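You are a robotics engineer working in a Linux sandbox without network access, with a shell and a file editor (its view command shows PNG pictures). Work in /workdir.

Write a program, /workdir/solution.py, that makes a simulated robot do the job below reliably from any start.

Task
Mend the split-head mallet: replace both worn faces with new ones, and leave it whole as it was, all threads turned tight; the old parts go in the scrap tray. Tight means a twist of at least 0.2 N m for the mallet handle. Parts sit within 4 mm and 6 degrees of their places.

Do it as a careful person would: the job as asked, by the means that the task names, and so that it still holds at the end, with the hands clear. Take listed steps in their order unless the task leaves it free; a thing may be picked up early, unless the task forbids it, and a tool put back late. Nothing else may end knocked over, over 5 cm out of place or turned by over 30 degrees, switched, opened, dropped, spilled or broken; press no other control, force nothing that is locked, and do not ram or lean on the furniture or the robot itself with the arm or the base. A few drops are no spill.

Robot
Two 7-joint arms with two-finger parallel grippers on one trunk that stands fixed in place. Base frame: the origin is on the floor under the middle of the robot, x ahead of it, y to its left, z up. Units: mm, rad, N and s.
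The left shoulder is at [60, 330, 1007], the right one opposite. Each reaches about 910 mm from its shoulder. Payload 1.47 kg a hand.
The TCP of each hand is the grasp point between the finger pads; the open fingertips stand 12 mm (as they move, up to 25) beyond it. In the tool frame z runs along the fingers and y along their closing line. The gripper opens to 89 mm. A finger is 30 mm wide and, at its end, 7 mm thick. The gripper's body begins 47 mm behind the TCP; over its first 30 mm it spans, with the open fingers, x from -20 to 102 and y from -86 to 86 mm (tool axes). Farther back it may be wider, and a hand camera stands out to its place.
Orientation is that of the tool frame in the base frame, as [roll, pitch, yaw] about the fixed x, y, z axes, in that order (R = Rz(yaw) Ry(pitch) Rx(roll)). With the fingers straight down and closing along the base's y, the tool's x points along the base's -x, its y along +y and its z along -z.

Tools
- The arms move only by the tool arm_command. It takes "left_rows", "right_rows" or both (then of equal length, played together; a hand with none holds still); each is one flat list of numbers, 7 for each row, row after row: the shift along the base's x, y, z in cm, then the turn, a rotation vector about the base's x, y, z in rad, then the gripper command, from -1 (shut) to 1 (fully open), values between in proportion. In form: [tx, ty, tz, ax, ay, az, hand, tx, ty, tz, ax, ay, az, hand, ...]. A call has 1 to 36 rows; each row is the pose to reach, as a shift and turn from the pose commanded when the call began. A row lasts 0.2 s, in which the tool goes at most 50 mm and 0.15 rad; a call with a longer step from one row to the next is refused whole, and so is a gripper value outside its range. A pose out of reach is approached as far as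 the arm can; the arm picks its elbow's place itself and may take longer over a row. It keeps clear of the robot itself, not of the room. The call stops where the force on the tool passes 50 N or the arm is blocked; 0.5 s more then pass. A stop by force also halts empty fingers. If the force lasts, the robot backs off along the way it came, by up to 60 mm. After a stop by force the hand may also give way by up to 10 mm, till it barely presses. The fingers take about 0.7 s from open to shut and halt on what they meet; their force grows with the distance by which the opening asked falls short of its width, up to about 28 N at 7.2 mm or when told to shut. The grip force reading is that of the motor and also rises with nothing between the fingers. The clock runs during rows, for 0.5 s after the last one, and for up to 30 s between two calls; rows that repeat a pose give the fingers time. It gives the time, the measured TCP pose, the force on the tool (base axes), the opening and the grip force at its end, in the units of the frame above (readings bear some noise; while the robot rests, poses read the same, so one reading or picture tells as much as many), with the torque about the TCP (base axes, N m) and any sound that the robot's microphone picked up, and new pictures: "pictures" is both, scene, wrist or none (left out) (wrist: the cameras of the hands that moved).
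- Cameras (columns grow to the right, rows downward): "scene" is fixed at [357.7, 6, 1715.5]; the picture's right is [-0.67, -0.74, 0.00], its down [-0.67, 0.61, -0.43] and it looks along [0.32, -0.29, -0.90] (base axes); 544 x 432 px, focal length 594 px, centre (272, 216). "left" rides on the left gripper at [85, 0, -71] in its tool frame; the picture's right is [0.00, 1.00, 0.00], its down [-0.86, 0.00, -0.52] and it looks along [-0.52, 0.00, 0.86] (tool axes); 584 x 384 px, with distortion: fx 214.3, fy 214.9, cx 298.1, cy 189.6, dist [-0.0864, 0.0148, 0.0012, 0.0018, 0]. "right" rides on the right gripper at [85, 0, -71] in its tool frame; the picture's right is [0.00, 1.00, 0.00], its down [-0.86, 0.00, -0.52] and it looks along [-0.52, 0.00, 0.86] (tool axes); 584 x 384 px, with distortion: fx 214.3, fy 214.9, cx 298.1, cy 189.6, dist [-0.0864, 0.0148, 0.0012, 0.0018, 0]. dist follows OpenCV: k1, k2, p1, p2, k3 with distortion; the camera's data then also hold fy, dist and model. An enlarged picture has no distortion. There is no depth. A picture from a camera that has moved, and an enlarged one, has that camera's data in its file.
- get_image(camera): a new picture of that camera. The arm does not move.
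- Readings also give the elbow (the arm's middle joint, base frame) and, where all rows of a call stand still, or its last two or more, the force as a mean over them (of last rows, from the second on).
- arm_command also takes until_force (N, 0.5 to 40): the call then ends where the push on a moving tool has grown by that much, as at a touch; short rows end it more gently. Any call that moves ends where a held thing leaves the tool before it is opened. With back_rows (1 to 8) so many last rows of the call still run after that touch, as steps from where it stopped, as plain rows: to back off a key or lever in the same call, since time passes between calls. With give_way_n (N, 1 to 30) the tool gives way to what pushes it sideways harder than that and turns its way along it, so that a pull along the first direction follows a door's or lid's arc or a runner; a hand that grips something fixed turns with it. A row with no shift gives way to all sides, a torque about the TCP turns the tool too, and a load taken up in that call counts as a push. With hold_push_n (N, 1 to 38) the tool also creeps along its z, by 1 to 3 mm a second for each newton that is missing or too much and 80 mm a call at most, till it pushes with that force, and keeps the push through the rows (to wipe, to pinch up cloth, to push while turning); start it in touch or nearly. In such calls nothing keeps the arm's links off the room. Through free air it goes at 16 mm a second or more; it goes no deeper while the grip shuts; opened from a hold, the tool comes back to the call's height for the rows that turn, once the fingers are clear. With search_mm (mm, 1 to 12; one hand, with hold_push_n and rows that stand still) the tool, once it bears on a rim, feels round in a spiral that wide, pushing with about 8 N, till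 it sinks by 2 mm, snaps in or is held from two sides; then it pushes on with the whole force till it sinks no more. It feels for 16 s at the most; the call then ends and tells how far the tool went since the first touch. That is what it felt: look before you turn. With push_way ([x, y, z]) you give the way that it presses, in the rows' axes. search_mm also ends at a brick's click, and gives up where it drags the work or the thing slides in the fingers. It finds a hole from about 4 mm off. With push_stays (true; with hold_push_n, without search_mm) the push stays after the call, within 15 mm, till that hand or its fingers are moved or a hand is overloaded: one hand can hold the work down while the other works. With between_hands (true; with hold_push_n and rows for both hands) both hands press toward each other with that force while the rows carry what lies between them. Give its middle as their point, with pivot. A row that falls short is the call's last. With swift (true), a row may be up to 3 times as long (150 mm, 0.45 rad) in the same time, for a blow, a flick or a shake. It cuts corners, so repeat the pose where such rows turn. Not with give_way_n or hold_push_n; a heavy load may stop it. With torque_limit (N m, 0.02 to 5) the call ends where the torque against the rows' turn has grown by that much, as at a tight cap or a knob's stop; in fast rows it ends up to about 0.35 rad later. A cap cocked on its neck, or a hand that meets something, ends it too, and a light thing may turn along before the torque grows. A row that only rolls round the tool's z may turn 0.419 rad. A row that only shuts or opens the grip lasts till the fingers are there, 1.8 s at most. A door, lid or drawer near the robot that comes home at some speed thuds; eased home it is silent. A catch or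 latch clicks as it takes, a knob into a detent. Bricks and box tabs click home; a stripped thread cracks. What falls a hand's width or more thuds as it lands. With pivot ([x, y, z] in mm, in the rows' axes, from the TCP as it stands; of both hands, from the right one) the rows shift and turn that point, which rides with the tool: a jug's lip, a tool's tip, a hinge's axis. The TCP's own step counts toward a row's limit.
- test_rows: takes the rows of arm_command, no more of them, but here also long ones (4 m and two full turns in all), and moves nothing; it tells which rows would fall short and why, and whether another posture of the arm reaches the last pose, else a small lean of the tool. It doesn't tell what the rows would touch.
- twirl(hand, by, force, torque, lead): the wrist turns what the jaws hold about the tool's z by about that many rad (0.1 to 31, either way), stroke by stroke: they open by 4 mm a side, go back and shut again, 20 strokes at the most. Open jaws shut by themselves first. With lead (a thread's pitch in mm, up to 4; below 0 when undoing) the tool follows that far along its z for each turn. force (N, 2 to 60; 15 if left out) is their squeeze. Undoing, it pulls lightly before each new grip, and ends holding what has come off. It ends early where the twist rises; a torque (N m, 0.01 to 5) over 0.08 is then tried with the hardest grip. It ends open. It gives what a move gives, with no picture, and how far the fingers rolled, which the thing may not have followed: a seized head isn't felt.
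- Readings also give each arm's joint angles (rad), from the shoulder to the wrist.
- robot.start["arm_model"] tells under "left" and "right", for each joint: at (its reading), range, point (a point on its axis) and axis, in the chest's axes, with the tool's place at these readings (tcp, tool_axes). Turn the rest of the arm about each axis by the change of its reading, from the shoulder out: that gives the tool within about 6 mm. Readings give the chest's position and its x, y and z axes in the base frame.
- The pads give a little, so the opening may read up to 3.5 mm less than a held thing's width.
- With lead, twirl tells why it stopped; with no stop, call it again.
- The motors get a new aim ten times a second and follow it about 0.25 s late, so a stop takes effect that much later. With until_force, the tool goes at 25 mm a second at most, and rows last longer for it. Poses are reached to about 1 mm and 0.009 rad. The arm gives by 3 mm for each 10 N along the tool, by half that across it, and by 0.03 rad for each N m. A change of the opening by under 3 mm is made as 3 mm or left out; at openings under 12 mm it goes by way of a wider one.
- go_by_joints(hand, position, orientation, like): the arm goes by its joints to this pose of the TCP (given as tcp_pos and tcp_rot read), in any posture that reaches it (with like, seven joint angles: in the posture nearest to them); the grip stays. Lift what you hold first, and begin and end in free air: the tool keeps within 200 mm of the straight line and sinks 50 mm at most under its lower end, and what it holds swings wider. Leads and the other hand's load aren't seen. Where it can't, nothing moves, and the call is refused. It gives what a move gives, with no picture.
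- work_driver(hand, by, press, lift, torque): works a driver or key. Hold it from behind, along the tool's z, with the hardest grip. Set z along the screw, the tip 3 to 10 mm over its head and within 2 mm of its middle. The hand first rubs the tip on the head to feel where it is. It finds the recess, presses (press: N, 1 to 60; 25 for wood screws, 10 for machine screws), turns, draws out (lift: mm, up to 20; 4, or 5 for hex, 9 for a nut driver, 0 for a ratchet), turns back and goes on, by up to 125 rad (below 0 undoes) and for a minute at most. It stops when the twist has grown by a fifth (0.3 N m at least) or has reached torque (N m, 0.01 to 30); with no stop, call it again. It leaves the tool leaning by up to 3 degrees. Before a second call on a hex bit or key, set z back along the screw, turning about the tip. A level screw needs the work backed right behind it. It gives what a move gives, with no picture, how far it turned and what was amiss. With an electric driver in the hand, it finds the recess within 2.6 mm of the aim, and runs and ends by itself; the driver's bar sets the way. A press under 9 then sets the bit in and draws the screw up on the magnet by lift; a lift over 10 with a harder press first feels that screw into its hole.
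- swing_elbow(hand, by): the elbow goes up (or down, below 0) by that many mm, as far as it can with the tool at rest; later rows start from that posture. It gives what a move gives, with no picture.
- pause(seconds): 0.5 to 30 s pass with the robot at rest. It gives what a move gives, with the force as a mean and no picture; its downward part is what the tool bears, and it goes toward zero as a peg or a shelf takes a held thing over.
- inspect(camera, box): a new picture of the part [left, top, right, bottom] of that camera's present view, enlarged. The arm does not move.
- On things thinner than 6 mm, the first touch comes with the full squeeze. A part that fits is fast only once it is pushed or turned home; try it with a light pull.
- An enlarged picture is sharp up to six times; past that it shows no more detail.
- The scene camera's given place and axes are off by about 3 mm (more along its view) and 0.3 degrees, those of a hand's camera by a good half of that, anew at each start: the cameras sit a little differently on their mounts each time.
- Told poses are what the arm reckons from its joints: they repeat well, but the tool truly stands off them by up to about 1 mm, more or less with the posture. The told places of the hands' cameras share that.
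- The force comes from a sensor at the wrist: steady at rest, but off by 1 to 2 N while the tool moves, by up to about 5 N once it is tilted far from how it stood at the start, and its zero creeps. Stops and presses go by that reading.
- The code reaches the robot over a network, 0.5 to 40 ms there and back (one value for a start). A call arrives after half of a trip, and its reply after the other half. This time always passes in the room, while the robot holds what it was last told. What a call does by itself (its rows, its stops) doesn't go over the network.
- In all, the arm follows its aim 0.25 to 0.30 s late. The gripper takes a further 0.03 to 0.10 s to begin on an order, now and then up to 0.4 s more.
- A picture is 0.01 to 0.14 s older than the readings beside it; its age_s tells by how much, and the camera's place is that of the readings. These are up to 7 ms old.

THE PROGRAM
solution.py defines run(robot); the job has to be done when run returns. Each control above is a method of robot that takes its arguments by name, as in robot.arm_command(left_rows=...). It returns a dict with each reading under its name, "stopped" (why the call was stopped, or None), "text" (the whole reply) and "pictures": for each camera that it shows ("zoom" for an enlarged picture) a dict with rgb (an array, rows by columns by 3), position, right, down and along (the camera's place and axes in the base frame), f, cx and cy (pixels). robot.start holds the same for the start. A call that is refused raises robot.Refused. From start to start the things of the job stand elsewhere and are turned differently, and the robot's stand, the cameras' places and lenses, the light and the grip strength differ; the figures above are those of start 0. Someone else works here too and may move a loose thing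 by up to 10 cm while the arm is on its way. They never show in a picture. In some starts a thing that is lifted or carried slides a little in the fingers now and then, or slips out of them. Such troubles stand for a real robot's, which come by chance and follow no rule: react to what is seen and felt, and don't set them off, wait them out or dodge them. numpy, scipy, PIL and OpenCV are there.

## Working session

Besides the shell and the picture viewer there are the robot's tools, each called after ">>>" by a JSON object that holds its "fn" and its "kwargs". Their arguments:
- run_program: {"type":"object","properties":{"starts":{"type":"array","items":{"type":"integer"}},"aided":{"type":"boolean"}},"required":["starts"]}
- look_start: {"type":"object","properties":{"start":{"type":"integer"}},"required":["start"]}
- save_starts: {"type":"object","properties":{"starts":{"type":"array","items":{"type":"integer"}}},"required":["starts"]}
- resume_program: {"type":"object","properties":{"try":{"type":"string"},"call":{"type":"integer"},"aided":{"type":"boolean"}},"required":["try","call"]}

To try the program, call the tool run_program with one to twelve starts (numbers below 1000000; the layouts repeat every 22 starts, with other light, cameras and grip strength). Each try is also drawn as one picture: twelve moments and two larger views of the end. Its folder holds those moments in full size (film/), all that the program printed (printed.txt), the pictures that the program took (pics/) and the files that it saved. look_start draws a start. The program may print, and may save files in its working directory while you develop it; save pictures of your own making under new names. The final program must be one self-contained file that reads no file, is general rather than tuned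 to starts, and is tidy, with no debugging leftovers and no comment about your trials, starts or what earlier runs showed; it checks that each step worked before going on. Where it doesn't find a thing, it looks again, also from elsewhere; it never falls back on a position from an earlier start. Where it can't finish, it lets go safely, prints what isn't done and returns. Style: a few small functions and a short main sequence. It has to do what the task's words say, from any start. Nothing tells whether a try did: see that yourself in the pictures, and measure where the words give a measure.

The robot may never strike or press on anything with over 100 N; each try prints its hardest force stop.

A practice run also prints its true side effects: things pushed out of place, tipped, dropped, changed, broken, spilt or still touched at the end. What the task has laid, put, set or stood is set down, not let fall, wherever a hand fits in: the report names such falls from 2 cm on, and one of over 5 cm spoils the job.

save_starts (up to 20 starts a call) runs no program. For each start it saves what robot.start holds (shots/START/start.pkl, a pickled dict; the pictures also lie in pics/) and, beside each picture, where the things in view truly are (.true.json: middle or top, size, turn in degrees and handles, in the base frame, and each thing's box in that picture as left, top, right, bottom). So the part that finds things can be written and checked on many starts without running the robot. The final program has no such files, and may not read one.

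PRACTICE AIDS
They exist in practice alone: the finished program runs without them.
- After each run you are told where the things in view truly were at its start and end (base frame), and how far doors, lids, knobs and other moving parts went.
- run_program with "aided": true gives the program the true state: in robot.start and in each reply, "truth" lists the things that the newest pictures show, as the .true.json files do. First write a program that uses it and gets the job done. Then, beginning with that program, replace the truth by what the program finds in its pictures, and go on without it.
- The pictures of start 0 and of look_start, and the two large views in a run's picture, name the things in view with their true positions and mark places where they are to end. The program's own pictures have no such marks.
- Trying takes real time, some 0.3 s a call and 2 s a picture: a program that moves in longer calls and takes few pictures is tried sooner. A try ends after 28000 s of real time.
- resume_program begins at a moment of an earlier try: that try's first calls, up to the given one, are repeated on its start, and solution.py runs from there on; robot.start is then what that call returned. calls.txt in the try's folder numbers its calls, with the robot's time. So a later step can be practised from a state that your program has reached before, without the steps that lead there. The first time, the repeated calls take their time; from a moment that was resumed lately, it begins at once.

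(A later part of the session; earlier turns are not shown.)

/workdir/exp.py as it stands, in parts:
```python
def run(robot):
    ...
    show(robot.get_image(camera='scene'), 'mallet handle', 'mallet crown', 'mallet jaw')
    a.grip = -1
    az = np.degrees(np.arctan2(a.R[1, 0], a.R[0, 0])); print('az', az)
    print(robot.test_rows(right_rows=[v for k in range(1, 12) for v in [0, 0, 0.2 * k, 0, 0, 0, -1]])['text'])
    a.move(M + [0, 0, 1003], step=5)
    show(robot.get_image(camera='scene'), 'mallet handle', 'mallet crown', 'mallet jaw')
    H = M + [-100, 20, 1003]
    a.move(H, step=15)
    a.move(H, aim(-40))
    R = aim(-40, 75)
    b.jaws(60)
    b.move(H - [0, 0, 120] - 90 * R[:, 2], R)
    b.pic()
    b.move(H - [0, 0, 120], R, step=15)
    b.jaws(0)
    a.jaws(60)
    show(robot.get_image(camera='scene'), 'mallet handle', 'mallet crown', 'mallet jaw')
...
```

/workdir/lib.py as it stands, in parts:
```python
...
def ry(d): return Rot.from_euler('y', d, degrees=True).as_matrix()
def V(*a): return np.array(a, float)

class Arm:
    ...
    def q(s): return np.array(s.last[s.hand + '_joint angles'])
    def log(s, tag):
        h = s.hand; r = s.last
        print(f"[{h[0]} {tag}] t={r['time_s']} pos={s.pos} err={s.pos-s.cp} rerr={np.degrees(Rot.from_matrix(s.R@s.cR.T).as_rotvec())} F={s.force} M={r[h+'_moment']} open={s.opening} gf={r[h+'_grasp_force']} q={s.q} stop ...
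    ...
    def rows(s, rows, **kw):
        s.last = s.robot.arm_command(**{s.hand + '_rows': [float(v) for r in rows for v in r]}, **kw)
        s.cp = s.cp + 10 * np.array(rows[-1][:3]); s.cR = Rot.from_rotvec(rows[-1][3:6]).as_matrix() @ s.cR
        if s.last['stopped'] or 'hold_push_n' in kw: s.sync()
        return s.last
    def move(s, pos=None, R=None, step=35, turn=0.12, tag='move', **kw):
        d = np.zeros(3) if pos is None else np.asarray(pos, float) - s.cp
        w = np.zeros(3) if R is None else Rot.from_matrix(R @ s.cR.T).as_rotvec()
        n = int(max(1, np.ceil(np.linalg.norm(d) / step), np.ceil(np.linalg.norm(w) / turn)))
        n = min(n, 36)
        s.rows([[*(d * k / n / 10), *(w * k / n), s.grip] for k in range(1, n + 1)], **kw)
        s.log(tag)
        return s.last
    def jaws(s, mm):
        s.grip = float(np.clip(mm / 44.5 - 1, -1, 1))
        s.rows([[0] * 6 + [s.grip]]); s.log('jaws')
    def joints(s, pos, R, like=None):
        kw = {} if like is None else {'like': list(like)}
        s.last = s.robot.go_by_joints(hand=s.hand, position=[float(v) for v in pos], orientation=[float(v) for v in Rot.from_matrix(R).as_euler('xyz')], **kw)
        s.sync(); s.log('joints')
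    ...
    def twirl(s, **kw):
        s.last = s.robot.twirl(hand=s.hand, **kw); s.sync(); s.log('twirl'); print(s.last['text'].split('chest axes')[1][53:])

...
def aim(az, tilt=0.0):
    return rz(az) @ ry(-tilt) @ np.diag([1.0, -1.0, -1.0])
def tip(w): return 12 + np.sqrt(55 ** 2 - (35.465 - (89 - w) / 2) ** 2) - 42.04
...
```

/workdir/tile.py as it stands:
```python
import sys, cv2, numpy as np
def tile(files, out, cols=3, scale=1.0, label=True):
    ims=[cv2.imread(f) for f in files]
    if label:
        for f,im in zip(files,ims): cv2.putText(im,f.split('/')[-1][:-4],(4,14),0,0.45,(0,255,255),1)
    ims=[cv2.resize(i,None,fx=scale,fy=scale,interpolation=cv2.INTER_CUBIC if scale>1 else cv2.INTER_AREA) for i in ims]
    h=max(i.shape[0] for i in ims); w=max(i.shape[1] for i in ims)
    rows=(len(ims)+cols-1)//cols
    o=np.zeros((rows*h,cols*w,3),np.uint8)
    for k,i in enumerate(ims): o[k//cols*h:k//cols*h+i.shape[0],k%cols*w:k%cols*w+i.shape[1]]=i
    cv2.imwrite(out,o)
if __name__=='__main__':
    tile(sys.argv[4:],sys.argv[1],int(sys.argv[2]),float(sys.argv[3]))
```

>>> {"fn": "resume_program", "kwargs": {"try": "007_start5", "call": 14, "aided": true}}

```text
start 5: the program ran to its end; ended at 170 s after 44 calls; force stops 0; side effects: sm handle is still touched; picture: runs/008_start5/film.png
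truly, at the start (base frame, mm): new face middle [700.0, -354.0, 757.0], turned 141.0 degrees; new face middle [663.0, -238.0, 757.0], turned 57.0 degrees; mallet jaw middle [705.0, -130.0, 793.0], turned -90.0 degrees; mallet handle middle [705.0, -130.0, 917.0], turned -90.0 degrees; worn face middle [705.0, -95.0, 776.0], turned -177.0 degrees; worn face middle [705.0, -165.0, 776.0], turned -165.0 degrees; scrap top [646.0, 59.0, 744.0], turned -50.0 degrees; scrap tray middle [646.0, 59.0, 753.0], turned -50.0 degrees
truly, at the end (base frame, mm): new face middle [700.0, -354.0, 757.0], turned 141.0 degrees; new face middle [663.0, -238.0, 757.0], turned 57.0 degrees; mallet jaw middle [705.0, -130.0, 793.0], turned -88.0 degrees; mallet handle middle [600.0, 290.0, 936.0], turned 78.0 degrees; worn face middle [704.0, -95.0, 776.0], turned -180.0 degrees; worn face middle [706.0, -165.0, 776.0], turned -179.0 degrees; scrap top [646.0, 59.0, 744.0], turned -50.0 degrees; mallet crown middle [705.0, -130.0, 787.0], turned -88.0 degrees; nail set middle [684.0, 216.0, 756.0], turned -90.0 degrees; mallet leaflet middle [842.0, -201.0, 890.0], turned -89.0 degrees; green curved claw hammer middle [690.0, 314.0, 751.0], turned -90.0 degrees; yellow tack hammer middle [678.0, 448.0, 748.0], turned -90.0 degrees; scrap tray middle [646.0, 59.0, 753.0], turned -50.0 degrees; hammer peg middle [622.0, 561.0, 782.0], turned -90.0 degrees; hammer peg middle [664.0, 561.0, 782.0], turned -90.0 degrees; hammer peg middle [706.0, 561.0, 782.0], turned -90.0 degrees
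=[-0.9 -0.4  0.4] M=[-0.02, -0.13, -0.1] open=0.0 gf=22.7 q=[-0.4   1.78  2.28  1.16 -1.48  1.72 -1.93] stop=None
[r move] t=159.6 pos=[ 693.2 -104.2 1013.6] err=[ 0.  -0.1 -0.2] rerr=[0. 0. 0.] F=[-0.4 -0.2  0.5] M=[-0.05, -0.07, -0.03] open=0.0 gf=23.7 q=[-0.36  1.64  2.29  1.05 -1.41  1.76 -1.92] stop=None
    mallet jaw [705.0, -130.0, 793.0] -88.0 1 [776.0, 810.0]
    worn face [704.0, -95.0, 776.0] -180.0 90 [757.0, 795.0]
    worn face [706.0, -165.0, 776.0] -179.0 90 [757.0, 795.0]
    mallet crown [705.0, -130.0, 787.0] -88.0 0 [752.0, 822.0]
[r move] t=160.7 pos=[ 652.7  -78.  1014.6] err=[0. 0. 0.] rerr=[0. 0. 0.] F=[-0.4 -0.1  0.3] M=[-0.05, -0.07, -0.05] open=0.0 gf=23.2 q=[-0.41  1.75  2.32  1.3  -1.44  1.75 -1.77] stop=stopped in row 4 (right hand): the arm was blocked; the commanded pose is now the measured one
[r move] t=161.7 pos=[ 646.6  -70.6 1003.8] err=[0. 0. 0.] rerr=[0. 0. 0.] F=[ 0.1 -0.1  0.5] M=[-0.07, -0.01, 0.01] open=0.0 gf=22.6 q=[-0.41  1.77  2.3   1.33 -1.44  1.74 -1.76] stop=stopped in row 3 (right hand): the arm was blocked (upper arm on something outside); the commanded pose is now the measured one
[r move] t=163.2 pos=[646.1 -67.  995.7] err=[-0.5  3.6  1.9] rerr=[-0.29 -0.32  0.23] F=[ 0.  -0.4  0.7] M=[-0.05, -0.03, -0.01] open=0.0 gf=23.1 q=[-0.42  1.78  2.28  1.35 -1.45  1.72 -1.77] stop=None
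[r jaws] t=164.3 pos=[645.3 -65.9 996.1] err=[-1.3  4.7  2.3] rerr=[-0.25 -0.22  0.23] F=[-0.4 -0.1  0.3] M=[-0.04, -0.07, -0.04] open=45.3 gf=0.0 q=[-0.42  1.78  2.28  1.35 -1.45  1.72 -1.77] stop=None
[r move] t=165.2 pos=[645.2 -66.2 998.3] err=[0. 0. 0.] rerr=[0. 0. 0.] F=[-0.7 -0.8  0.2] M=[0.05, -0.11, -0.08] open=45.3 gf=0.0 q=[-0.42  1.77  2.28  1.34 -1.44  1.72 -1.76] stop=stopped in row 2 (right hand): the arm was blocked (upper arm on something outside); the commanded pose is now the measured one
[r move] t=167.7 pos=[ 675.5 -110.6  932. ] err=[-29.5  39.4  62. ] rerr=[  9.73  20.81 -54.26] F=[ 0.1 -0.4  0.3] M=[0.02, 0.0, -0.01] open=45.3 gf=0.0 q=[-0.17  1.5   2.09  0.74 -1.5   1.98 -3.06] stop=None
[r jaws] t=168.9 pos=[ 675.5 -110.6  932.7] err=[-29.5  39.4  62.7] rerr=[  9.73  20.81 -54.26] F=[-0.4 -0.2 -0.1] M=[0.01, -0.07, -0.03] open=88.8 gf=0.1 q=[-0.17  1.5   2.08  0.74 -1.5   1.98 -3.06] stop=None
[r move] t=169.6 pos=[ 674.3 -110.4  931.8] err=[39.3 19.6 81.8] rerr=[  47.9    44.49 -141.43] F=[-0.2 -0.1  0.3] M=[-0.01, -0.04, -0.01] open=88.8 gf=0.0 q=[-0.17  1.53  2.15  0.78 -1.57  2.   -3.06] stop=None
```

```bash
cd /workdir; cat runs/008_start5/printed.txt | sed 's/rerr=.*F=/F=/; s/M=\[[^]]*\]//' | cut -c1-260 | head -42
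```

```text
[r twirl] t=131.8 pos=[ 705.8 -130.1  996.1] err=[0. 0. 0.] F=[-0.6  0.4 -1.4]  open=26.9 gf=27.7 q=[ 0.17  0.94  0.43  0.59 -0.34  1.66 -2.75] stop=it has come off its thread and is still held

fingers rolled: -9.425
strokes: 4
stopped: it has come off its thread and is still held
    mallet jaw [705.0, -130.0, 793.0] -88.0 1 [776.0, 810.0]
    mallet handle [705.0, -130.0, 929.0] -1.0 0 [821.0, 1036.0]
    mallet crown [705.0, -130.0, 787.0] -88.0 0 [752.0, 822.0]
az 179.97666076989537
right hand would fall short: row 9, 10, 11 (row 9: the arm is stretched; short by 3.0 mm and 0.0 rad; no clear posture reaches the last pose from here; it does with the tool turned by [0.192, -0.192, 0.0] rad about the base axes)
[r move] t=132.8 pos=[ 704.7 -129.6 1003.8] err=[-0.3  0.4  0.8] F=[-0.7  0.  -1.4]  open=26.9 gf=27.4 q=[ 0.19  0.97  0.41  0.5  -0.35  1.71 -2.75] stop=None
    mallet jaw [705.0, -130.0, 793.0] -88.0 1 [776.0, 810.0]
    mallet handle [704.0, -129.0, 936.0] -1.0 0 [829.0, 1044.0]
    mallet crown [705.0, -130.0, 787.0] -88.0 0 [752.0, 822.0]
[r move] t=134.8 pos=[ 603.9 -110.1 1003.6] err=[-1.1 -0.1  0.6] F=[-0.6  0.  -1. ]  open=26.9 gf=27.1 q=[-0.11  0.47  0.67  1.41 -0.29  1.36 -2.58] stop=None
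[r move] t=137.1 pos=[ 605.  -110.7 1004.5] err=[ 0.  -0.7  1.5] F=[-0.7  0.2 -1.2]  open=26.9 gf=27.6 q=[-0.35  1.42  2.08  1.31 -1.55  2.11 -3.06] stop=None
[l jaws] t=138.3 pos=[519.9 250.5 999.9] err=[0.1 0.2 0. ] F=[-2.3  1.1 -0.7]  open=60.0 gf=0.2 q=[-0.05  0.14 -0.2   2.75 -0.83 -1.2   0.21] stop=None
[l move] t=140.8 pos=[538.3 -55.2 905.9] err=[-0.11 -1.08 -0.39] F=[-2.1  1.   0. ]  open=60.0 gf=0.2 q=[ 0.5   0.62  0.19  2.33 -0.02 -1.11 -0.11] stop=None
[l move] t=142.8 pos=[ 605.1 -110.   882.9] err=[ 0.1  0.  -0.1] F=[-2.5  1.4 -0.1]  open=60.0 gf=0.1 q=[ 0.53  0.83  0.18  1.96 -0.02 -0.95 -0.13] stop=None
[l jaws] t=144.3 pos=[ 605.  -109.8  882.9] err=[ 0.   0.2 -0.1] F=[-2.5  1.1 -0.2]  open=23.7 gf=28.0 q=[ 0.53  0.83  0.18  1.96 -0.02 -0.95 -0.13] stop=None
[r jaws] t=145.5 pos=[ 605.7 -111.4 1003.4] err=[ 0.7 -1.4  0.4] F=[ 1.6 -1.5 -0.9]  open=59.1 gf=0.1 q=[-0.35  1.42  2.08  1.32 -1.55  2.1  -3.06] stop=None
    mallet jaw [705.0, -130.0, 793.0] -88.0 1 [776.0, 810.0]
    mallet handle [603.0, -109.0, 936.0] 53.0 0 [829.0, 1044.0]
    mallet crown [705.0, -130.0, 787.0] -88.0 0 [752.0, 822.0]
[r move] t=146.2 pos=[ 604.8 -110.9 1008. ] err=[ -0.2  -0.9 -70. ] F=[1.  0.1 1. ]  open=59.1 gf=0.0 q=[-0.34  1.41  2.08  1.31 -1.54  2.11 -3.06] stop=None
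[l move] t=149.2 pos=[600.  290.8 882.8] err=[ 0.   0.8 -0.2] F=[-2.3  0.7 -1.3]  open=23.7 gf=27.9 q=[ 0.02  0.62 -0.12  2.51 -0.36 -1.32  0.07] stop=None
    mallet jaw [705.0, -130.0, 793.0] -88.0 1 [776.0, 810.0]
    mallet handle [599.0, 291.0, 936.0] 78.0 0 [829.0, 1044.0]
    mallet crown [705.0, -130.0, 787.0] -88.0 0 [752.0, 822.0]
[r move] t=149.9 pos=[ 604.8 -111.8 1005. ] err=[ -0.2  18.2 105. ] F=[-0.6  0.2  0. ]  open=59.6 gf=0.1 q=[-0.36  1.42  2.08  1.33 -1.54  2.1  -3.06] stop=None
[r move] t=153.4 pos=[ 695.1 -109.4  976.7] err=[0. 0. 0.] F=[-0.2 -0.3  0.5]  open=59.6 gf=0.1 q=[-0.43  1.71  2.21  1.14 -1.38  1.68 -1.93] stop=stopped in row 15 (right hand): the arm was blocked (upper arm on something outside); the commanded pose is now t
[r jaws] t=154.4 pos=[ 695.2 -109.7  976.5] err=[ 0.1 -0.3 -0.2] F=[-0.2 -0.2  0.4]  open=44.4 gf=0.1 q=[-0.43  1.71  2.21  1.14 -1.38  1.68 -1.93] stop=None
[r move] t=156.4 pos=[ 693.2 -104.1  958.8] err=[0. 0. 0.] F=[-0.5 -0.2  0.9]  open=44.4 gf=0.1 q=[-0.4   1.78  2.28  1.16 -1.48  1.72 -1.93] stop=stopped in row 4 (right hand): the arm was blocked (upper arm on something outside); the commanded pose is now th
[r jaws] t=157.6 pos=[ 693.1 -103.9  958.4] err=[-0.1  0.2 -0.4] F=[-0.9 -0.4  0.4]  open=0.0 gf=22.7 q=[-0.4   1.78  2.28  1.16 -1.48  1.72 -1.93] stop=None
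[r move] t=159.6 pos=[ 693.2 -104.2 1013.6] err=[ 0.  -0.1 -0.2] F=[-0.4 -0.2  0.5]  open=0.0 gf=23.7 q=[-0.36  1.64  2.29  1.05 -1.41  1.76 -1.92] stop=None
    mallet jaw [705.0, -130.0, 793.0] -88.0 1 [776.0, 810.0]
    worn face [704.0, -95.0, 776.0] -180.0 90 [757.0, 795.0]
    worn face [706.0, -165.0, 776.0] -179.0 90 [757.0, 795.0]
    mallet crown [705.0, -130.0, 787.0] -88.0 0 [752.0, 822.0]
[r move] t=160.7 pos=[ 652.7  -78.  1014.6] err=[0. 0. 0.] F=[-0.4 -0.1  0.3]  open=0.0 gf=23.2 q=[-0.41  1.75  2.32  1.3  -1.44  1.75 -1.77] stop=stopped in row 4 (right hand): the arm was blocked; the commanded pose is now the measured one
[r move] t=161.7 pos=[ 646.6  -70.6 1003.8] err=[0. 0. 0.] F=[ 0.1 -0.1  0.5]  open=0.0 gf=22.6 q=[-0.41  1.77  2.3   1.33 -1.44  1.74 -1.76] stop=stopped in row 3 (right hand): the arm was blocked (upper arm on something outside); the commanded pose is now th
[r move] t=163.2 pos=[646.1 -67.  995.7] err=[-0.5  3.6  1.9] F=[ 0.  -0.4  0.7]  open=0.0 gf=23.1 q=[-0.42  1.78  2.28  1.35 -1.45  1.72 -1.77] stop=None
```

```bash
cd /workdir; cat >> lib.py <<'EOF'
def yaw_to(a, az):
    now = np.degrees(np.arctan2(a.cR[1, 0], a.cR[0, 0]))
    d = (az - now + 180) % 360 - 180
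    d = min((d - 360, d, d + 360), key=lambda x: abs(a.q[6] - np.radians(x)))
    n = int(abs(np.radians(d)) / 0.14) + 1
    a.rows([[0, 0, 0, 0, 0, np.radians(d) * k / n, a.grip] for k in range(1, n + 1)]); a.log('yaw')
EOF
sed -i "s/    a.move(H, aim(-40))/    yaw_to(a, -40); a.move(H, aim(-40))/; /test_rows/d" exp.py
cat lib.py exp.py > solution.py
cat > p.sh <<'EOF'
#!/bin/bash
cat runs/$1*/printed.txt | sed 's/ err=.*F=/ F=/; s/M=\[[^]]*\]//; s/ stop=None//; s/  */ /g' | cut -c1-${2:-200}
EOF
chmod +x p.sh
```

```text
(no output)
```

>>> {"fn": "resume_program", "kwargs": {"try": "007_start5", "call": 14, "aided": true}}

```text
start 5: the program ran to its end; ended at 180 s after 44 calls; force stops 0; side effects: sm handle is still touched; picture: runs/009_start5/film.png
truly, at the start (base frame, mm): new face middle [700.0, -354.0, 757.0], turned 141.0 degrees; new face middle [663.0, -238.0, 757.0], turned 57.0 degrees; mallet jaw middle [705.0, -130.0, 793.0], turned -90.0 degrees; mallet handle middle [705.0, -130.0, 917.0], turned -90.0 degrees; worn face middle [705.0, -95.0, 776.0], turned -177.0 degrees; worn face middle [705.0, -165.0, 776.0], turned -165.0 degrees; scrap top [646.0, 59.0, 744.0], turned -50.0 degrees; scrap tray middle [646.0, 59.0, 753.0], turned -50.0 degrees
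truly, at the end (base frame, mm): new face middle [700.0, -354.0, 757.0], turned 141.0 degrees; new face middle [663.0, -238.0, 757.0], turned 57.0 degrees; mallet jaw middle [564.0, -25.0, 757.0], turned -88.0 degrees; mallet handle middle [600.0, 290.0, 936.0], turned 164.0 degrees; worn face middle [704.0, -95.0, 776.0], turned 1.0 degrees; worn face middle [706.0, -166.0, 776.0], turned 1.0 degrees; scrap top [646.0, 59.0, 744.0], turned -50.0 degrees; mallet crown middle [705.0, -130.0, 787.0], turned -89.0 degrees; nail set middle [684.0, 216.0, 756.0], turned -90.0 degrees; mallet leaflet middle [842.0, -201.0, 890.0], turned -89.0 degrees; green curved claw hammer middle [690.0, 314.0, 751.0], turned -90.0 degrees; scrap tray middle [646.0, 59.0, 753.0], turned -50.0 degrees; yellow tack hammer middle [678.0, 448.0, 748.0], turned -90.0 degrees; hammer peg middle [622.0, 561.0, 782.0], turned -90.0 degrees; hammer peg middle [664.0, 561.0, 782.0], turned -90.0 degrees; hammer peg middle [706.0, 561.0, 782.0], turned -90.0 degrees
0.04, -0.05, 0.01] open=44.4 gf=0.0 q=[ 0.3   0.88 -0.01  1.15  0.01  1.11  1.86] stop=None
[r jaws] t=163.8 pos=[ 705.  -129.9  824.6] err=[0.   0.1  0.28] rerr=[-0.    0.21  0.22] F=[0.3 0.2 0.5] M=[-0.04, -0.08, 0.01] open=28.1 gf=28.5 q=[ 0.3   0.88 -0.01  1.16  0.01  1.11  1.87] stop=None
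[r move] t=165.8 pos=[ 704.4 -130.2  879.7] err=[-0.6  -0.2   0.38] rerr=[-0.    0.21  0.22] F=[-0.4  0.  -2.5] M=[-0.01, -0.06, 0.01] open=28.1 gf=27.8 q=[ 0.31  0.82 -0.01  1.09  0.01  1.24  1.86] stop=None
    mallet jaw [704.0, -130.0, 848.0] -88.0 0 [832.0, 865.0]
    worn face [704.0, -95.0, 776.0] 1.0 90 [757.0, 795.0]
    worn face [706.0, -166.0, 776.0] 1.0 90 [757.0, 795.0]
    mallet crown [705.0, -130.0, 787.0] -89.0 0 [752.0, 822.0]
[r move] t=167.5 pos=[564.5 -25.1 879.6] err=[-0.5  -0.1   0.28] rerr=[-0.    0.32  0.22] F=[-0.1  0.  -2.3] M=[0.0, -0.01, 0.01] open=28.1 gf=27.7 q=[ 0.52  0.48  0.02  1.64 -0.01  1.02  2.12] stop=None
[r move] t=169.2 pos=[564.7 -25.  794.8] err=[-0.3   0.    0.48] rerr=[ 0.23 -0.03  0.22] F=[-0.5  0.1 -2.4] M=[-0.02, -0.07, 0.01] open=28.1 gf=28.3 q=[ 0.53  0.61  0.02  1.72 -0.01  0.82  2.12] stop=None
[r move] t=170.9 pos=[564.7 -25.1 787.9] err=[0. 0. 0.] rerr=[0. 0. 0.] F=[-0.5 -0.4 -1.6] M=[0.04, -0.05, 0.02] open=28.1 gf=28.3 q=[ 0.53  0.62  0.02  1.72 -0.01  0.81  2.11] stop=stopped in row 5 (right hand): the force on the tool changed by as much as was asked; the commanded pose now lies on the row's line, as far along as the tool got
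[r jaws] t=171.8 pos=[564.8 -25.1 788. ] err=[0.1 0.  0.1] rerr=[0. 0. 0.] F=[-0.7 -0.3  0.3] M=[0.03, -0.1, 0.01] open=44.4 gf=0.1 q=[ 0.53  0.62  0.02  1.72 -0.01  0.81  2.11] stop=None
[r move] t=172.9 pos=[564.4 -25.7 877.9] err=[-0.3 -0.6  0. ] rerr=[ 0.   -0.13 -0.  ] F=[-0.4  0.2 -0.2] M=[-0.04, -0.04, 0.01] open=44.4 gf=0.1 q=[ 0.53  0.48  0.01  1.66 -0.    1.    2.11] stop=None
[r move] t=174.7 pos=[ 704.7 -149.5  870.6] err=[-0.3  0.5  0.6] rerr=[-0.23 -0.09  0.27] F=[0.  0.5 0.3] M=[-0.07, -0.01, 0.01] open=44.4 gf=0.0 q=[ 0.3   0.8  -0.04  1.16  0.03  1.19  1.82] stop=None
[r jaws] t=175.9 pos=[ 704.2 -149.8  870.1] err=[-0.8  0.2  0.1] rerr=[-0.29 -0.09 -0.07] F=[-0.2 -0.2  0.4] M=[0.02, -0.03, 0.01] open=88.8 gf=0.1 q=[ 0.3   0.8  -0.05  1.16  0.03  1.18  1.83] stop=None
[r move] t=179.5 pos=[ 634.6 -129.8  849.8] err=[-0.4  0.2 -0.2] rerr=[ 0.27 -0.03  0.1 ] F=[-1.1  0.2 -0.3] M=[-0.02, -0.13, 0.01] open=88.8 gf=0.0 q=[ 0.79  0.47 -0.56  1.99 -1.82  0.02  2.19] stop=None
```

```bash
cd /workdir; ./p.sh 009 | head -28; cat runs/009_start5/calls.txt | tail -32| tr '\n' ';';  python3 tile.py pics/t.png 3 1 $(ls runs/009_start5/pics/*zoom.png | tail -6)
```

```text
[r twirl] t=131.9 pos=[ 706.2 -130.7 995.9] F=[-0.9 -0.1 -1.2] open=26.9 gf=28.0 q=[ 0.16 0.92 0.43 0.62 -0.34 1.64 -2.73] stop=it has come off its thread and is still held

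fingers rolled: -9.425
strokes: 4
stopped: it has come off its thread and is still held
 mallet jaw [705.0, -130.0, 793.0] -88.0 1 [776.0, 810.0]
 mallet handle [706.0, -130.0, 929.0] -1.0 0 [821.0, 1037.0]
 mallet crown [705.0, -130.0, 787.0] -88.0 0 [752.0, 822.0]
az 179.67956455302618
[r move] t=133.0 pos=[ 704.7 -129.9 1002.6] F=[-0.7 0.2 -1.7] open=26.9 gf=27.4 q=[ 0.17 0.94 0.42 0.56 -0.34 1.68 -2.74]
 mallet jaw [705.0, -130.0, 793.0] -88.0 1 [776.0, 810.0]
 mallet handle [705.0, -130.0, 936.0] -1.0 0 [828.0, 1043.0]
 mallet crown [705.0, -130.0, 787.0] -88.0 0 [752.0, 822.0]
[r move] t=134.9 pos=[ 604.9 -110.3 1003.1] F=[-0.7 0.1 -1. ] open=26.9 gf=27.1 q=[-0.02 0.44 0.53 1.42 -0.23 1.34 -2.62]
[r yaw] t=141.1 pos=[ 604.5 -109.6 1003.5] F=[-0.6 0.3 -1.1] open=26.9 gf=27.6 q=[ 0.38 0.39 -0. 1.43 0.01 1.32 1.07]
[r move] t=141.8 pos=[ 604.5 -109.8 1003.2] F=[-0.7 0.3 -1.2] open=26.9 gf=28.0 q=[ 0.38 0.39 -0. 1.43 0.01 1.32 1.07]
[l jaws] t=143.0 pos=[519.9 250.3 999.8] F=[-2.1 1.1 -0.5] open=60.0 gf=0.0 q=[-0.05 0.14 -0.2 2.75 -0.83 -1.2 0.21]
[l move] t=145.5 pos=[539.1 -54.6 906.4] F=[-2. 1.4 -0.4] open=60.0 gf=0.1 q=[ 0.5 0.62 0.19 2.33 -0.02 -1.1 -0.11]
[l move] t=147.4 pos=[ 605.3 -110.7 883.3] F=[-2.2 1.4 0. ] open=60.0 gf=0.1 q=[ 0.53 0.83 0.18 1.96 -0.01 -0.95 -0.14]
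[l jaws] t=149.0 pos=[ 604.7 -110.2 882.8] F=[-2. 1.3 -0.1] open=23.7 gf=28.5 q=[ 0.53 0.83 0.18 1.96 -0.01 -0.95 -0.14]
[r jaws] t=149.9 pos=[ 604.5 -109.7 1003.3] F=[-0.5 0.1 0.2] open=59.6 gf=0.0 q=[ 0.39 0.39 -0. 1.43 -0. 1.32 1.08]
 mallet jaw [705.0, -130.0, 793.0] -88.0 1 [776.0, 810.0]
 mallet handle [604.0, -110.0, 936.0] 140.0 0 [828.0, 1044.0]
 mallet crown [705.0, -130.0, 787.0] -88.0 0 [752.0, 822.0]
[r move] t=151.2 pos=[ 604.3 -109.8 1078.2] F=[-0.7 0.2 0.1] open=59.6 gf=0.0 q=[ 0.39 0.41 -0. 1.18 -0. 1.55 1.08]
[l move] t=154.2 pos=[600.2 290.2 882.6] F=[-2.3 0.6 -1. ] open=23.7 gf=27.6 q=[ 0.01 0.62 -0.12 2.51 -0.36 -1.32 0.07]
 mallet jaw [705.0, -130.0, 793.0] -88.0 1 [776.0, 810.0]
 mallet handle [599.0, 291.0, 936.0] 164.0 0 [828.0, 1044.0]
27 149.9 s arm_command;28 149.9 s get_image;29 151.2 s arm_command;30 154.2 s arm_command;31 154.2 s get_image;32 156.6 s arm_command;33 156.6 s get_image;34 156.6 s inspect;35 160.1 s arm_command;36 161.1 s arm_command;37 161.1 s get_image;38 161.1 s inspect;39 162.7 s arm_command;40 163.8 s arm_command;41 163.8 s get_image;42 163.8 s inspect;43 165.8 s arm_command;44 165.8 s get_image;45 165.8 s inspect;46 165.8 s get_image;47 167.5 s arm_command;48 169.2 s arm_command;49 170.9 s arm_command;50 171.8 s arm_command;51 172.9 s arm_command;52 174.7 s arm_command;53 174.7 s get_image;54 174.7 s inspect;55 175.9 s arm_command;56 179.5 s arm_command;57 179.5 s get_image;58 179.5 s inspect;
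```

View /workdir/pics/t.png

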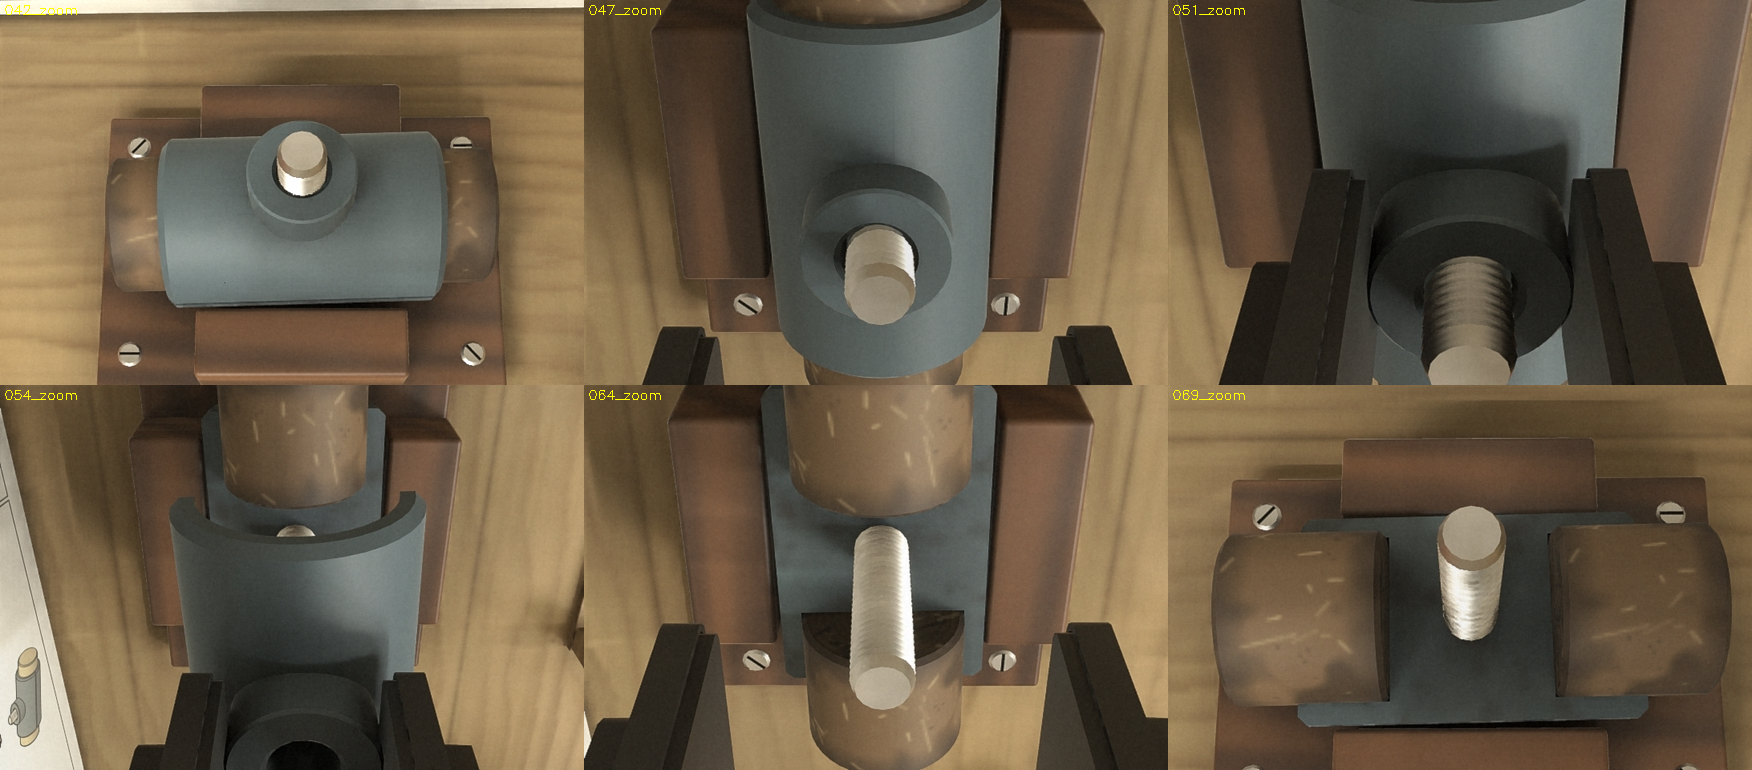

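```bash
cd /workdir; cat > aided.py <<'EOF'
TABLE, AXIS = 740.0, 776.0
SH = V(60, -330, 1007)
UP = V(0, 0, 1)
def unit(v): return np.asarray(v, float) / np.linalg.norm(v)
def hdir(az): return V(np.cos(np.radians(az)), np.sin(np.radians(az)), 0)
def azim(v): return np.degrees(np.arctan2(v[1], v[0]))
def see(a, name, cam=None):
    r = a.robot.get_image(camera=cam or a.hand)
    out = [t for t in r['truth'] if t['name'] == name]
    print('   see', name, [(t.get('centre', t.get('top')), t['yaw'], t.get('tilt')) for t in out])
    return out
def nearest(ts, p): return min(ts, key=lambda t: np.linalg.norm(V(*t['centre']) - p))
def end_grip(end, out, n, slant, depth=12.0, past=2.0):
    s, c = np.sin(np.radians(slant)), np.cos(np.radians(slant))
    z, x = -c * out - s * n, s * out - c * n
    return end - depth * out - past * n - tip(38) * z + 15 * x, np.column_stack([x, np.cross(z, x), z])
def lean(p, deg): return Rot.from_rotvec(np.radians(deg) * np.cross(hdir(azim(p - SH)), UP)).as_matrix()
def check(a, w, what):
    if abs(a.opening - w) > 4: raise RuntimeError(f'LOST {what} opening {a.opening}')
POST = [0.2, 0.6, 0, 1.5, 0, 1.0, 0]

def remove_handle(a, b, M):
    a.move(M + [-90, -90, 1040], aim(-90)); a.jaws(60)
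    a.move(M + [0, -70, 985])
    a.move(M + [0, 0, 985], step=15)
    for i in range(4):
        a.twirl(by=-31, force=30, lead=-1.75)
        if a.last['stopped']: break
    a.grip = -1
    a.move(M + [0, 0, 1003], step=5)
    H = M + [-100, 20, 1003]
    a.move(H, step=15); check(a, 27, 'handle')
    yaw_to(a, -40); a.move(H, aim(-40)); check(a, 27, 'handle')
    R = aim(-40, 75); b.jaws(60)
    b.move(H - [0, 0, 120] - 90 * R[:, 2], R)
    see(b, 'mallet handle')
    b.move(H - [0, 0, 120], R, step=15); b.jaws(0); a.jaws(60)
    a.move(H + [0, 0, 75])
    b.move(V(560, M[1] + 440, 883), aim(-15, 75)); check(b, 24, 'handle')
    see(b, 'mallet handle')
    return H

def remove_jaw(a, M, P):
    a.move(M + [0, 0, 880], aim(-90)); a.jaws(45)
    a.move(M + [0, 0, 798 + tip(30)], step=12); a.jaws(0)
    a.move(a.cp + [0, 0, 55], step=8); check(a, 28, 'jaw')
    a.move(P + [0, 0, a.cp[2]]); check(a, 28, 'jaw'); see(a, 'mallet jaw')
    a.move(P + [0, 0, 798 + tip(30) - 30], step=15)
    a.move(a.cp - [0, 0, 10], step=2, until_force=3); a.jaws(45)
    a.move(a.cp + [0, 0, 90])

def scrap(a, M, side):
    out = V(0, side, 0)
    p, R = end_grip(M + [0, 0, AXIS] + 52 * out, out, UP, 90, 12, 7)
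    a.move(p + [0, 0, 90]); yaw_to(a, 90 * side); a.move(R=R); a.jaws(50)
    a.move(p, R, step=15); a.jaws(0)
    a.move(p + 2 * out + [0, 0, 70], step=12); check(a, 36, 'worn')
    see(a, 'worn face')
    a.move(M + [-60, 110, 870], aim(20, 15)); check(a, 36, 'worn')
    t = see(a, 'scrap')[0]; T = V(*t['top']); az = (t['yaw'] - 20 + 90) % 180 - 90 + 20
    c = T + hdir(az) * (-36 if side > 0 else 17)
    c = T + hdir(az) * (18 if side > 0 else -36)
    c = T + hdir(az) * (-36 if side > 0 else 15)
    p, R = end_grip(17 * hdir(az), hdir(az), UP, 90, 12, 7); L = lean(T, 15)
    p, R = c + 19 * UP + L @ p, L @ R
    a.move(p + [0, 0, 70], R); see(a, 'worn face'); check(a, 36, 'worn')
    a.move(p + [0, 0, 8], step=15)
    a.move(p - [0, 0, 4], step=2, until_force=2.5); a.jaws(44)
    a.move(a.cp + [0, 0, 90]); see(a, 'worn face')

def new_face(a, M, side):
    a.joints(V(580, -250, 1060), aim(0, 45), [0.1, 0, 0, 2, 0, 0.3, 0])
    fs = [V(*t['centre']) for t in see(a, 'new face') if t['centre'][2] < 770]
    F = min(fs, key=lambda f: f[0])
    az = azim(F - SH); gap = F[1] - (M[1] - 366)
    while gap - 60 * np.sin(np.radians(az)) - 66 * np.cos(np.radians(az)) < 18: az -= 1
    p, R = end_grip(F + 17 * UP, UP, -hdir(az), 65)
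    a.jaws(52)
    a.joints(p + [0, 0, 90] - 30 * hdir(az), R, [0.1, 0.8, 0, 1.8, 0, -0.7, 0])
    F = V(*nearest(see(a, 'new face'), F)['centre'])
    p, R = end_grip(F + 17 * UP, UP, -hdir(az), 65)
    a.move(p + [0, 0, 30], R); a.move(p, R, step=10); a.jaws(0)
    see(a, 'new face')
    a.move(p + [0, 0, 100] - 30 * hdir(az), step=15); check(a, 36, 'new'); see(a, 'new face')
    out = V(0, side, 0); n = ry(-12) @ UP
    p, R = end_grip(M + [0, 0, AXIS] + 52 * out, out, n, 65)
    a.joints(p + [0, 0, 90] + 4 * out, R, [0.3, 0.8, 0, 1.3, -0.6 * side, 1.1, -1.0 * side]); check(a, 36, 'new')
    see(a, 'new face')
    a.move(p + [0, 0, 12] + 4 * out, R, step=20); see(a, 'new face')
    a.move(p + [0, 0, 2] + 4 * out, step=3, until_force=3)
    a.move(p + [0, 0, 2] - 2 * out, step=1.5, until_force=2.5)
    a.move(a.cp - [0, 0, 5], step=1.5, until_force=2.5)
    see(a, 'new face')
    a.jaws(48)
    a.move(a.cp + [0, 0, 90] + 10 * out, step=15); see(a, 'new face'); see(a, 'mallet crown')

def fit_jaw(a, M, P):
    a.move(P + [0, 0, 880]); yaw_to(a, -90); a.move(R=aim(-90)); a.jaws(45)
    J = V(*see(a, 'mallet jaw')[0]['centre']) * [1, 1, 0]
    a.move(J + [0, 0, 798 + tip(30) - 36], step=15); a.jaws(0)
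    a.move(J + [0, 0, 880], step=15); check(a, 28, 'jaw')
    a.move(M + [0, 0, 880]); check(a, 28, 'jaw'); see(a, 'mallet jaw')
    a.move(M + [0, 0, 798 + tip(30) - 3], step=4, until_force=4); a.jaws(45)
    a.move(a.cp + [0, 0, 60]); see(a, 'mallet jaw')

def fit_handle(a, b, M, H):
    a.move(H + [0, 0, 75], aim(-40)); a.jaws(60)
    b.move(H - [0, 0, 120], aim(-40, 75)); check(b, 24, 'handle'); see(b, 'mallet handle')
    a.move(H, step=15); a.jaws(0); b.jaws(60)
    b.move(b.cp - 100 * b.cR[:, 2]); b.move(V(520, 250, 1000), aim(-30, 75))
    yaw_to(a, 150)
    a.move(M + [0, 0, 1003], aim(150), step=15); check(a, 27, 'handle'); see(a, 'mallet handle')
    a.move(M + [0, 0, 985], step=2, until_force=4); see(a, 'mallet handle')
    for i in range(4):
        a.twirl(by=31, force=30, lead=1.75, torque=0.4); see(a, 'mallet handle')
        if a.last['stopped']: break
    a.jaws(89)
    a.move(V(*M[:2], 985), aim(azim(a.cR[:, 0]))); yaw_to(a, 0)
    a.move(M + [-120, 0, 990], step=20)

def run(robot):
    a = Arm(robot, 'right'); b = Arm(robot, 'left')
    b.joints(V(520, 250, 1000), aim(-30, 75), [0.3, 0.4, 0, 1.9, 0, -0.5, 0])
    a.joints(V(580, -250, 1060), aim(0, 45), [0.1, 0, 0, 2, 0, 0.3, 0])
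    M = V(*see(a, 'mallet jaw')[0]['centre']) * [1, 1, 0]
    P = M + [-150, 108, 0]
    H = remove_handle(a, b, M)
    remove_jaw(a, M, P)
    scrap(a, M, 1); scrap(a, M, -1)
    new_face(a, M, 1); new_face(a, M, -1)
    fit_jaw(a, M, P)
    fit_handle(a, b, M, H)
EOF
cat lib.py aided.py > solution.py
```

```text
(no output)
```

>>> {"fn": "run_program", "kwargs": {"starts": [5], "aided": true}}

```text
start 5: the program ran to its end; ended at 428 s after 149 calls; force stops 0; side effects: none; picture: runs/010_start5/film.png
truly, at the start (base frame, mm): new face middle [700.0, -354.0, 757.0], turned 141.0 degrees; new face middle [663.0, -238.0, 757.0], turned 57.0 degrees; mallet jaw middle [705.0, -130.0, 793.0], turned -90.0 degrees; mallet handle middle [705.0, -130.0, 917.0], turned -90.0 degrees; worn face middle [705.0, -95.0, 776.0], turned -177.0 degrees; worn face middle [705.0, -165.0, 776.0], turned -165.0 degrees; scrap top [646.0, 59.0, 744.0], turned -50.0 degrees; scrap tray middle [646.0, 59.0, 753.0], turned -50.0 degrees
truly, at the end (base frame, mm): new face middle [705.0, -166.0, 775.0], turned 0.0 degrees; new face middle [705.0, -95.0, 775.0], turned 180.0 degrees; mallet jaw middle [705.0, -130.0, 792.0], turned -90.0 degrees; mallet handle middle [705.0, -130.0, 916.0], turned 62.0 degrees; worn face middle [622.0, 86.0, 763.0], turned 40.0 degrees; worn face middle [656.0, 46.0, 763.0], turned 40.0 degrees; scrap top [646.0, 59.0, 744.0], turned -50.0 degrees; mallet crown middle [705.0, -130.0, 787.0], turned -90.0 degrees; mallet leaflet middle [842.0, -201.0, 890.0], turned -89.0 degrees; nail set middle [684.0, 216.0, 756.0], turned -90.0 degrees; scrap tray middle [646.0, 59.0, 753.0], turned -50.0 degrees;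 green curved claw hammer middle [690.0, 314.0, 751.0], turned -90.0 degrees; yellow tack hammer middle [678.0, 448.0, 748.0], turned -90.0 degrees
 997.8] err=[-0.1 -0.3 -2.2] rerr=[ 0.26  0.04 -0.65] F=[-2.3  0.3 -0.4] M=[-0.01, -0.14, 0.1] open=59.6 gf=0.0 q=[-0.37  0.09  0.11  2.74 -0.89 -1.09  0.24] stop=None
[r yaw] t=315.4 pos=[ 604.5 -110.8 1002.2] err=[-0.5 -0.8 -0.8] rerr=[0.14 0.05 0.29] F=[-0.8  0.   0.5] M=[0.0, -0.11, 0.01] open=26.9 gf=27.9 q=[ 0.24  0.39  0.19  1.43 -0.07  1.32 -2.2 ] stop=None
[r move] t=317.3 pos=[ 704.3 -130.  1001.9] err=[-0.7  0.  -1.1] rerr=[0.14 0.05 0.17] F=[-0.6  0.4  0.3] M=[-0.06, -0.1, 0.01] open=26.9 gf=27.6 q=[ 0.25  0.9   0.15  0.6  -0.12  1.64 -2.29] stop=None
   see mallet handle [([704.0, -130.0, 934.0], 148.0, 1)]
[r move] t=319.7 pos=[ 704.8 -130.9  991.3] err=[0. 0. 0.] rerr=[0. 0. 0.] F=[-0.4 -0.1  0.6] M=[0.1, -0.15, 0.0] open=26.9 gf=27.6 q=[ 0.24  0.87  0.16  0.7  -0.12  1.58 -2.28] stop=stopped in row 9 (right hand): the force on the tool changed by as much as was asked; the commanded pose now lies on the row's line, as far along as the tool got
   see mallet handle [([704.0, -130.0, 924.0], 148.0, 0)]
[r twirl] t=384.9 pos=[ 703.7 -130.1  985. ] err=[0. 0. 0.] rerr=[0. 0. 0.] F=[-0.9 -0.4  0.4] M=[0.05, -0.13, 0.02] open=40.5 gf=0.1 q=[ 0.47  0.84 -0.38  0.8   0.27  1.52  2.82] stop=None

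fingers rolled: 20.944
strokes: 7
   see mallet handle [([705.0, -130.0, 918.0], 27.0, 0)]
[r twirl] t=421.7 pos=[ 704.4 -130.1  983.7] err=[0. 0. 0.] rerr=[0. 0. 0.] F=[-0.9  0.   0.4] M=[-0.01, -0.13, 0.02] open=40.5 gf=0.0 q=[ 0.37  0.86 -0.17  0.74  0.12  1.55  1.61] stop=the twist at the wrist rose to the torque asked for

fingers rolled: 5.393
strokes: 4
stopped: the twist at the wrist rose to the torque asked for
   see mallet handle [([705.0, -130.0, 916.0], 62.0, 0)]
[r jaws] t=422.8 pos=[ 704.5 -130.1  983.7] err=[0.1 0.  0. ] rerr=[0. 0. 0.] F=[-1.  -0.1  0.4] M=[0.0, -0.14, 0.02] open=88.3 gf=0.2 q=[ 0.37  0.86 -0.17  0.74  0.12  1.55  1.61] stop=None
[r move] t=423.6 pos=[ 705.2 -129.4  984.4] err=[ 0.2  0.6 -0.6] rerr=[-0.3   0.03 -0.  ] F=[-1.5  0.  -0.1] M=[0.0, -0.21, 0.02] open=88.3 gf=0.1 q=[ 0.37  0.87 -0.17  0.71  0.12  1.57  1.61] stop=None
[r yaw] t=426.2 pos=[ 705.2 -130.1  984.9] err=[ 0.2 -0.1 -0.1] rerr=[0.32 0.   0.29] F=[-0.8  0.   0. ] M=[-0.01, -0.11, 0.01] open=88.3 gf=0.2 q=[ 0.28  0.85  0.03  0.73 -0.02  1.55  0.3 ] stop=None
[r move] t=428.2 pos=[ 584.7 -129.4  990.1] err=[-0.3  0.6  0.1] rerr=[0.21 0.   0.23] F=[-1.1  0.2 -0.1] M=[-0.04, -0.15, 0.02] open=88.3 gf=0.0 q=[ 0.32  0.3   0.06  1.6  -0.01  1.24  0.37] stop=None
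```

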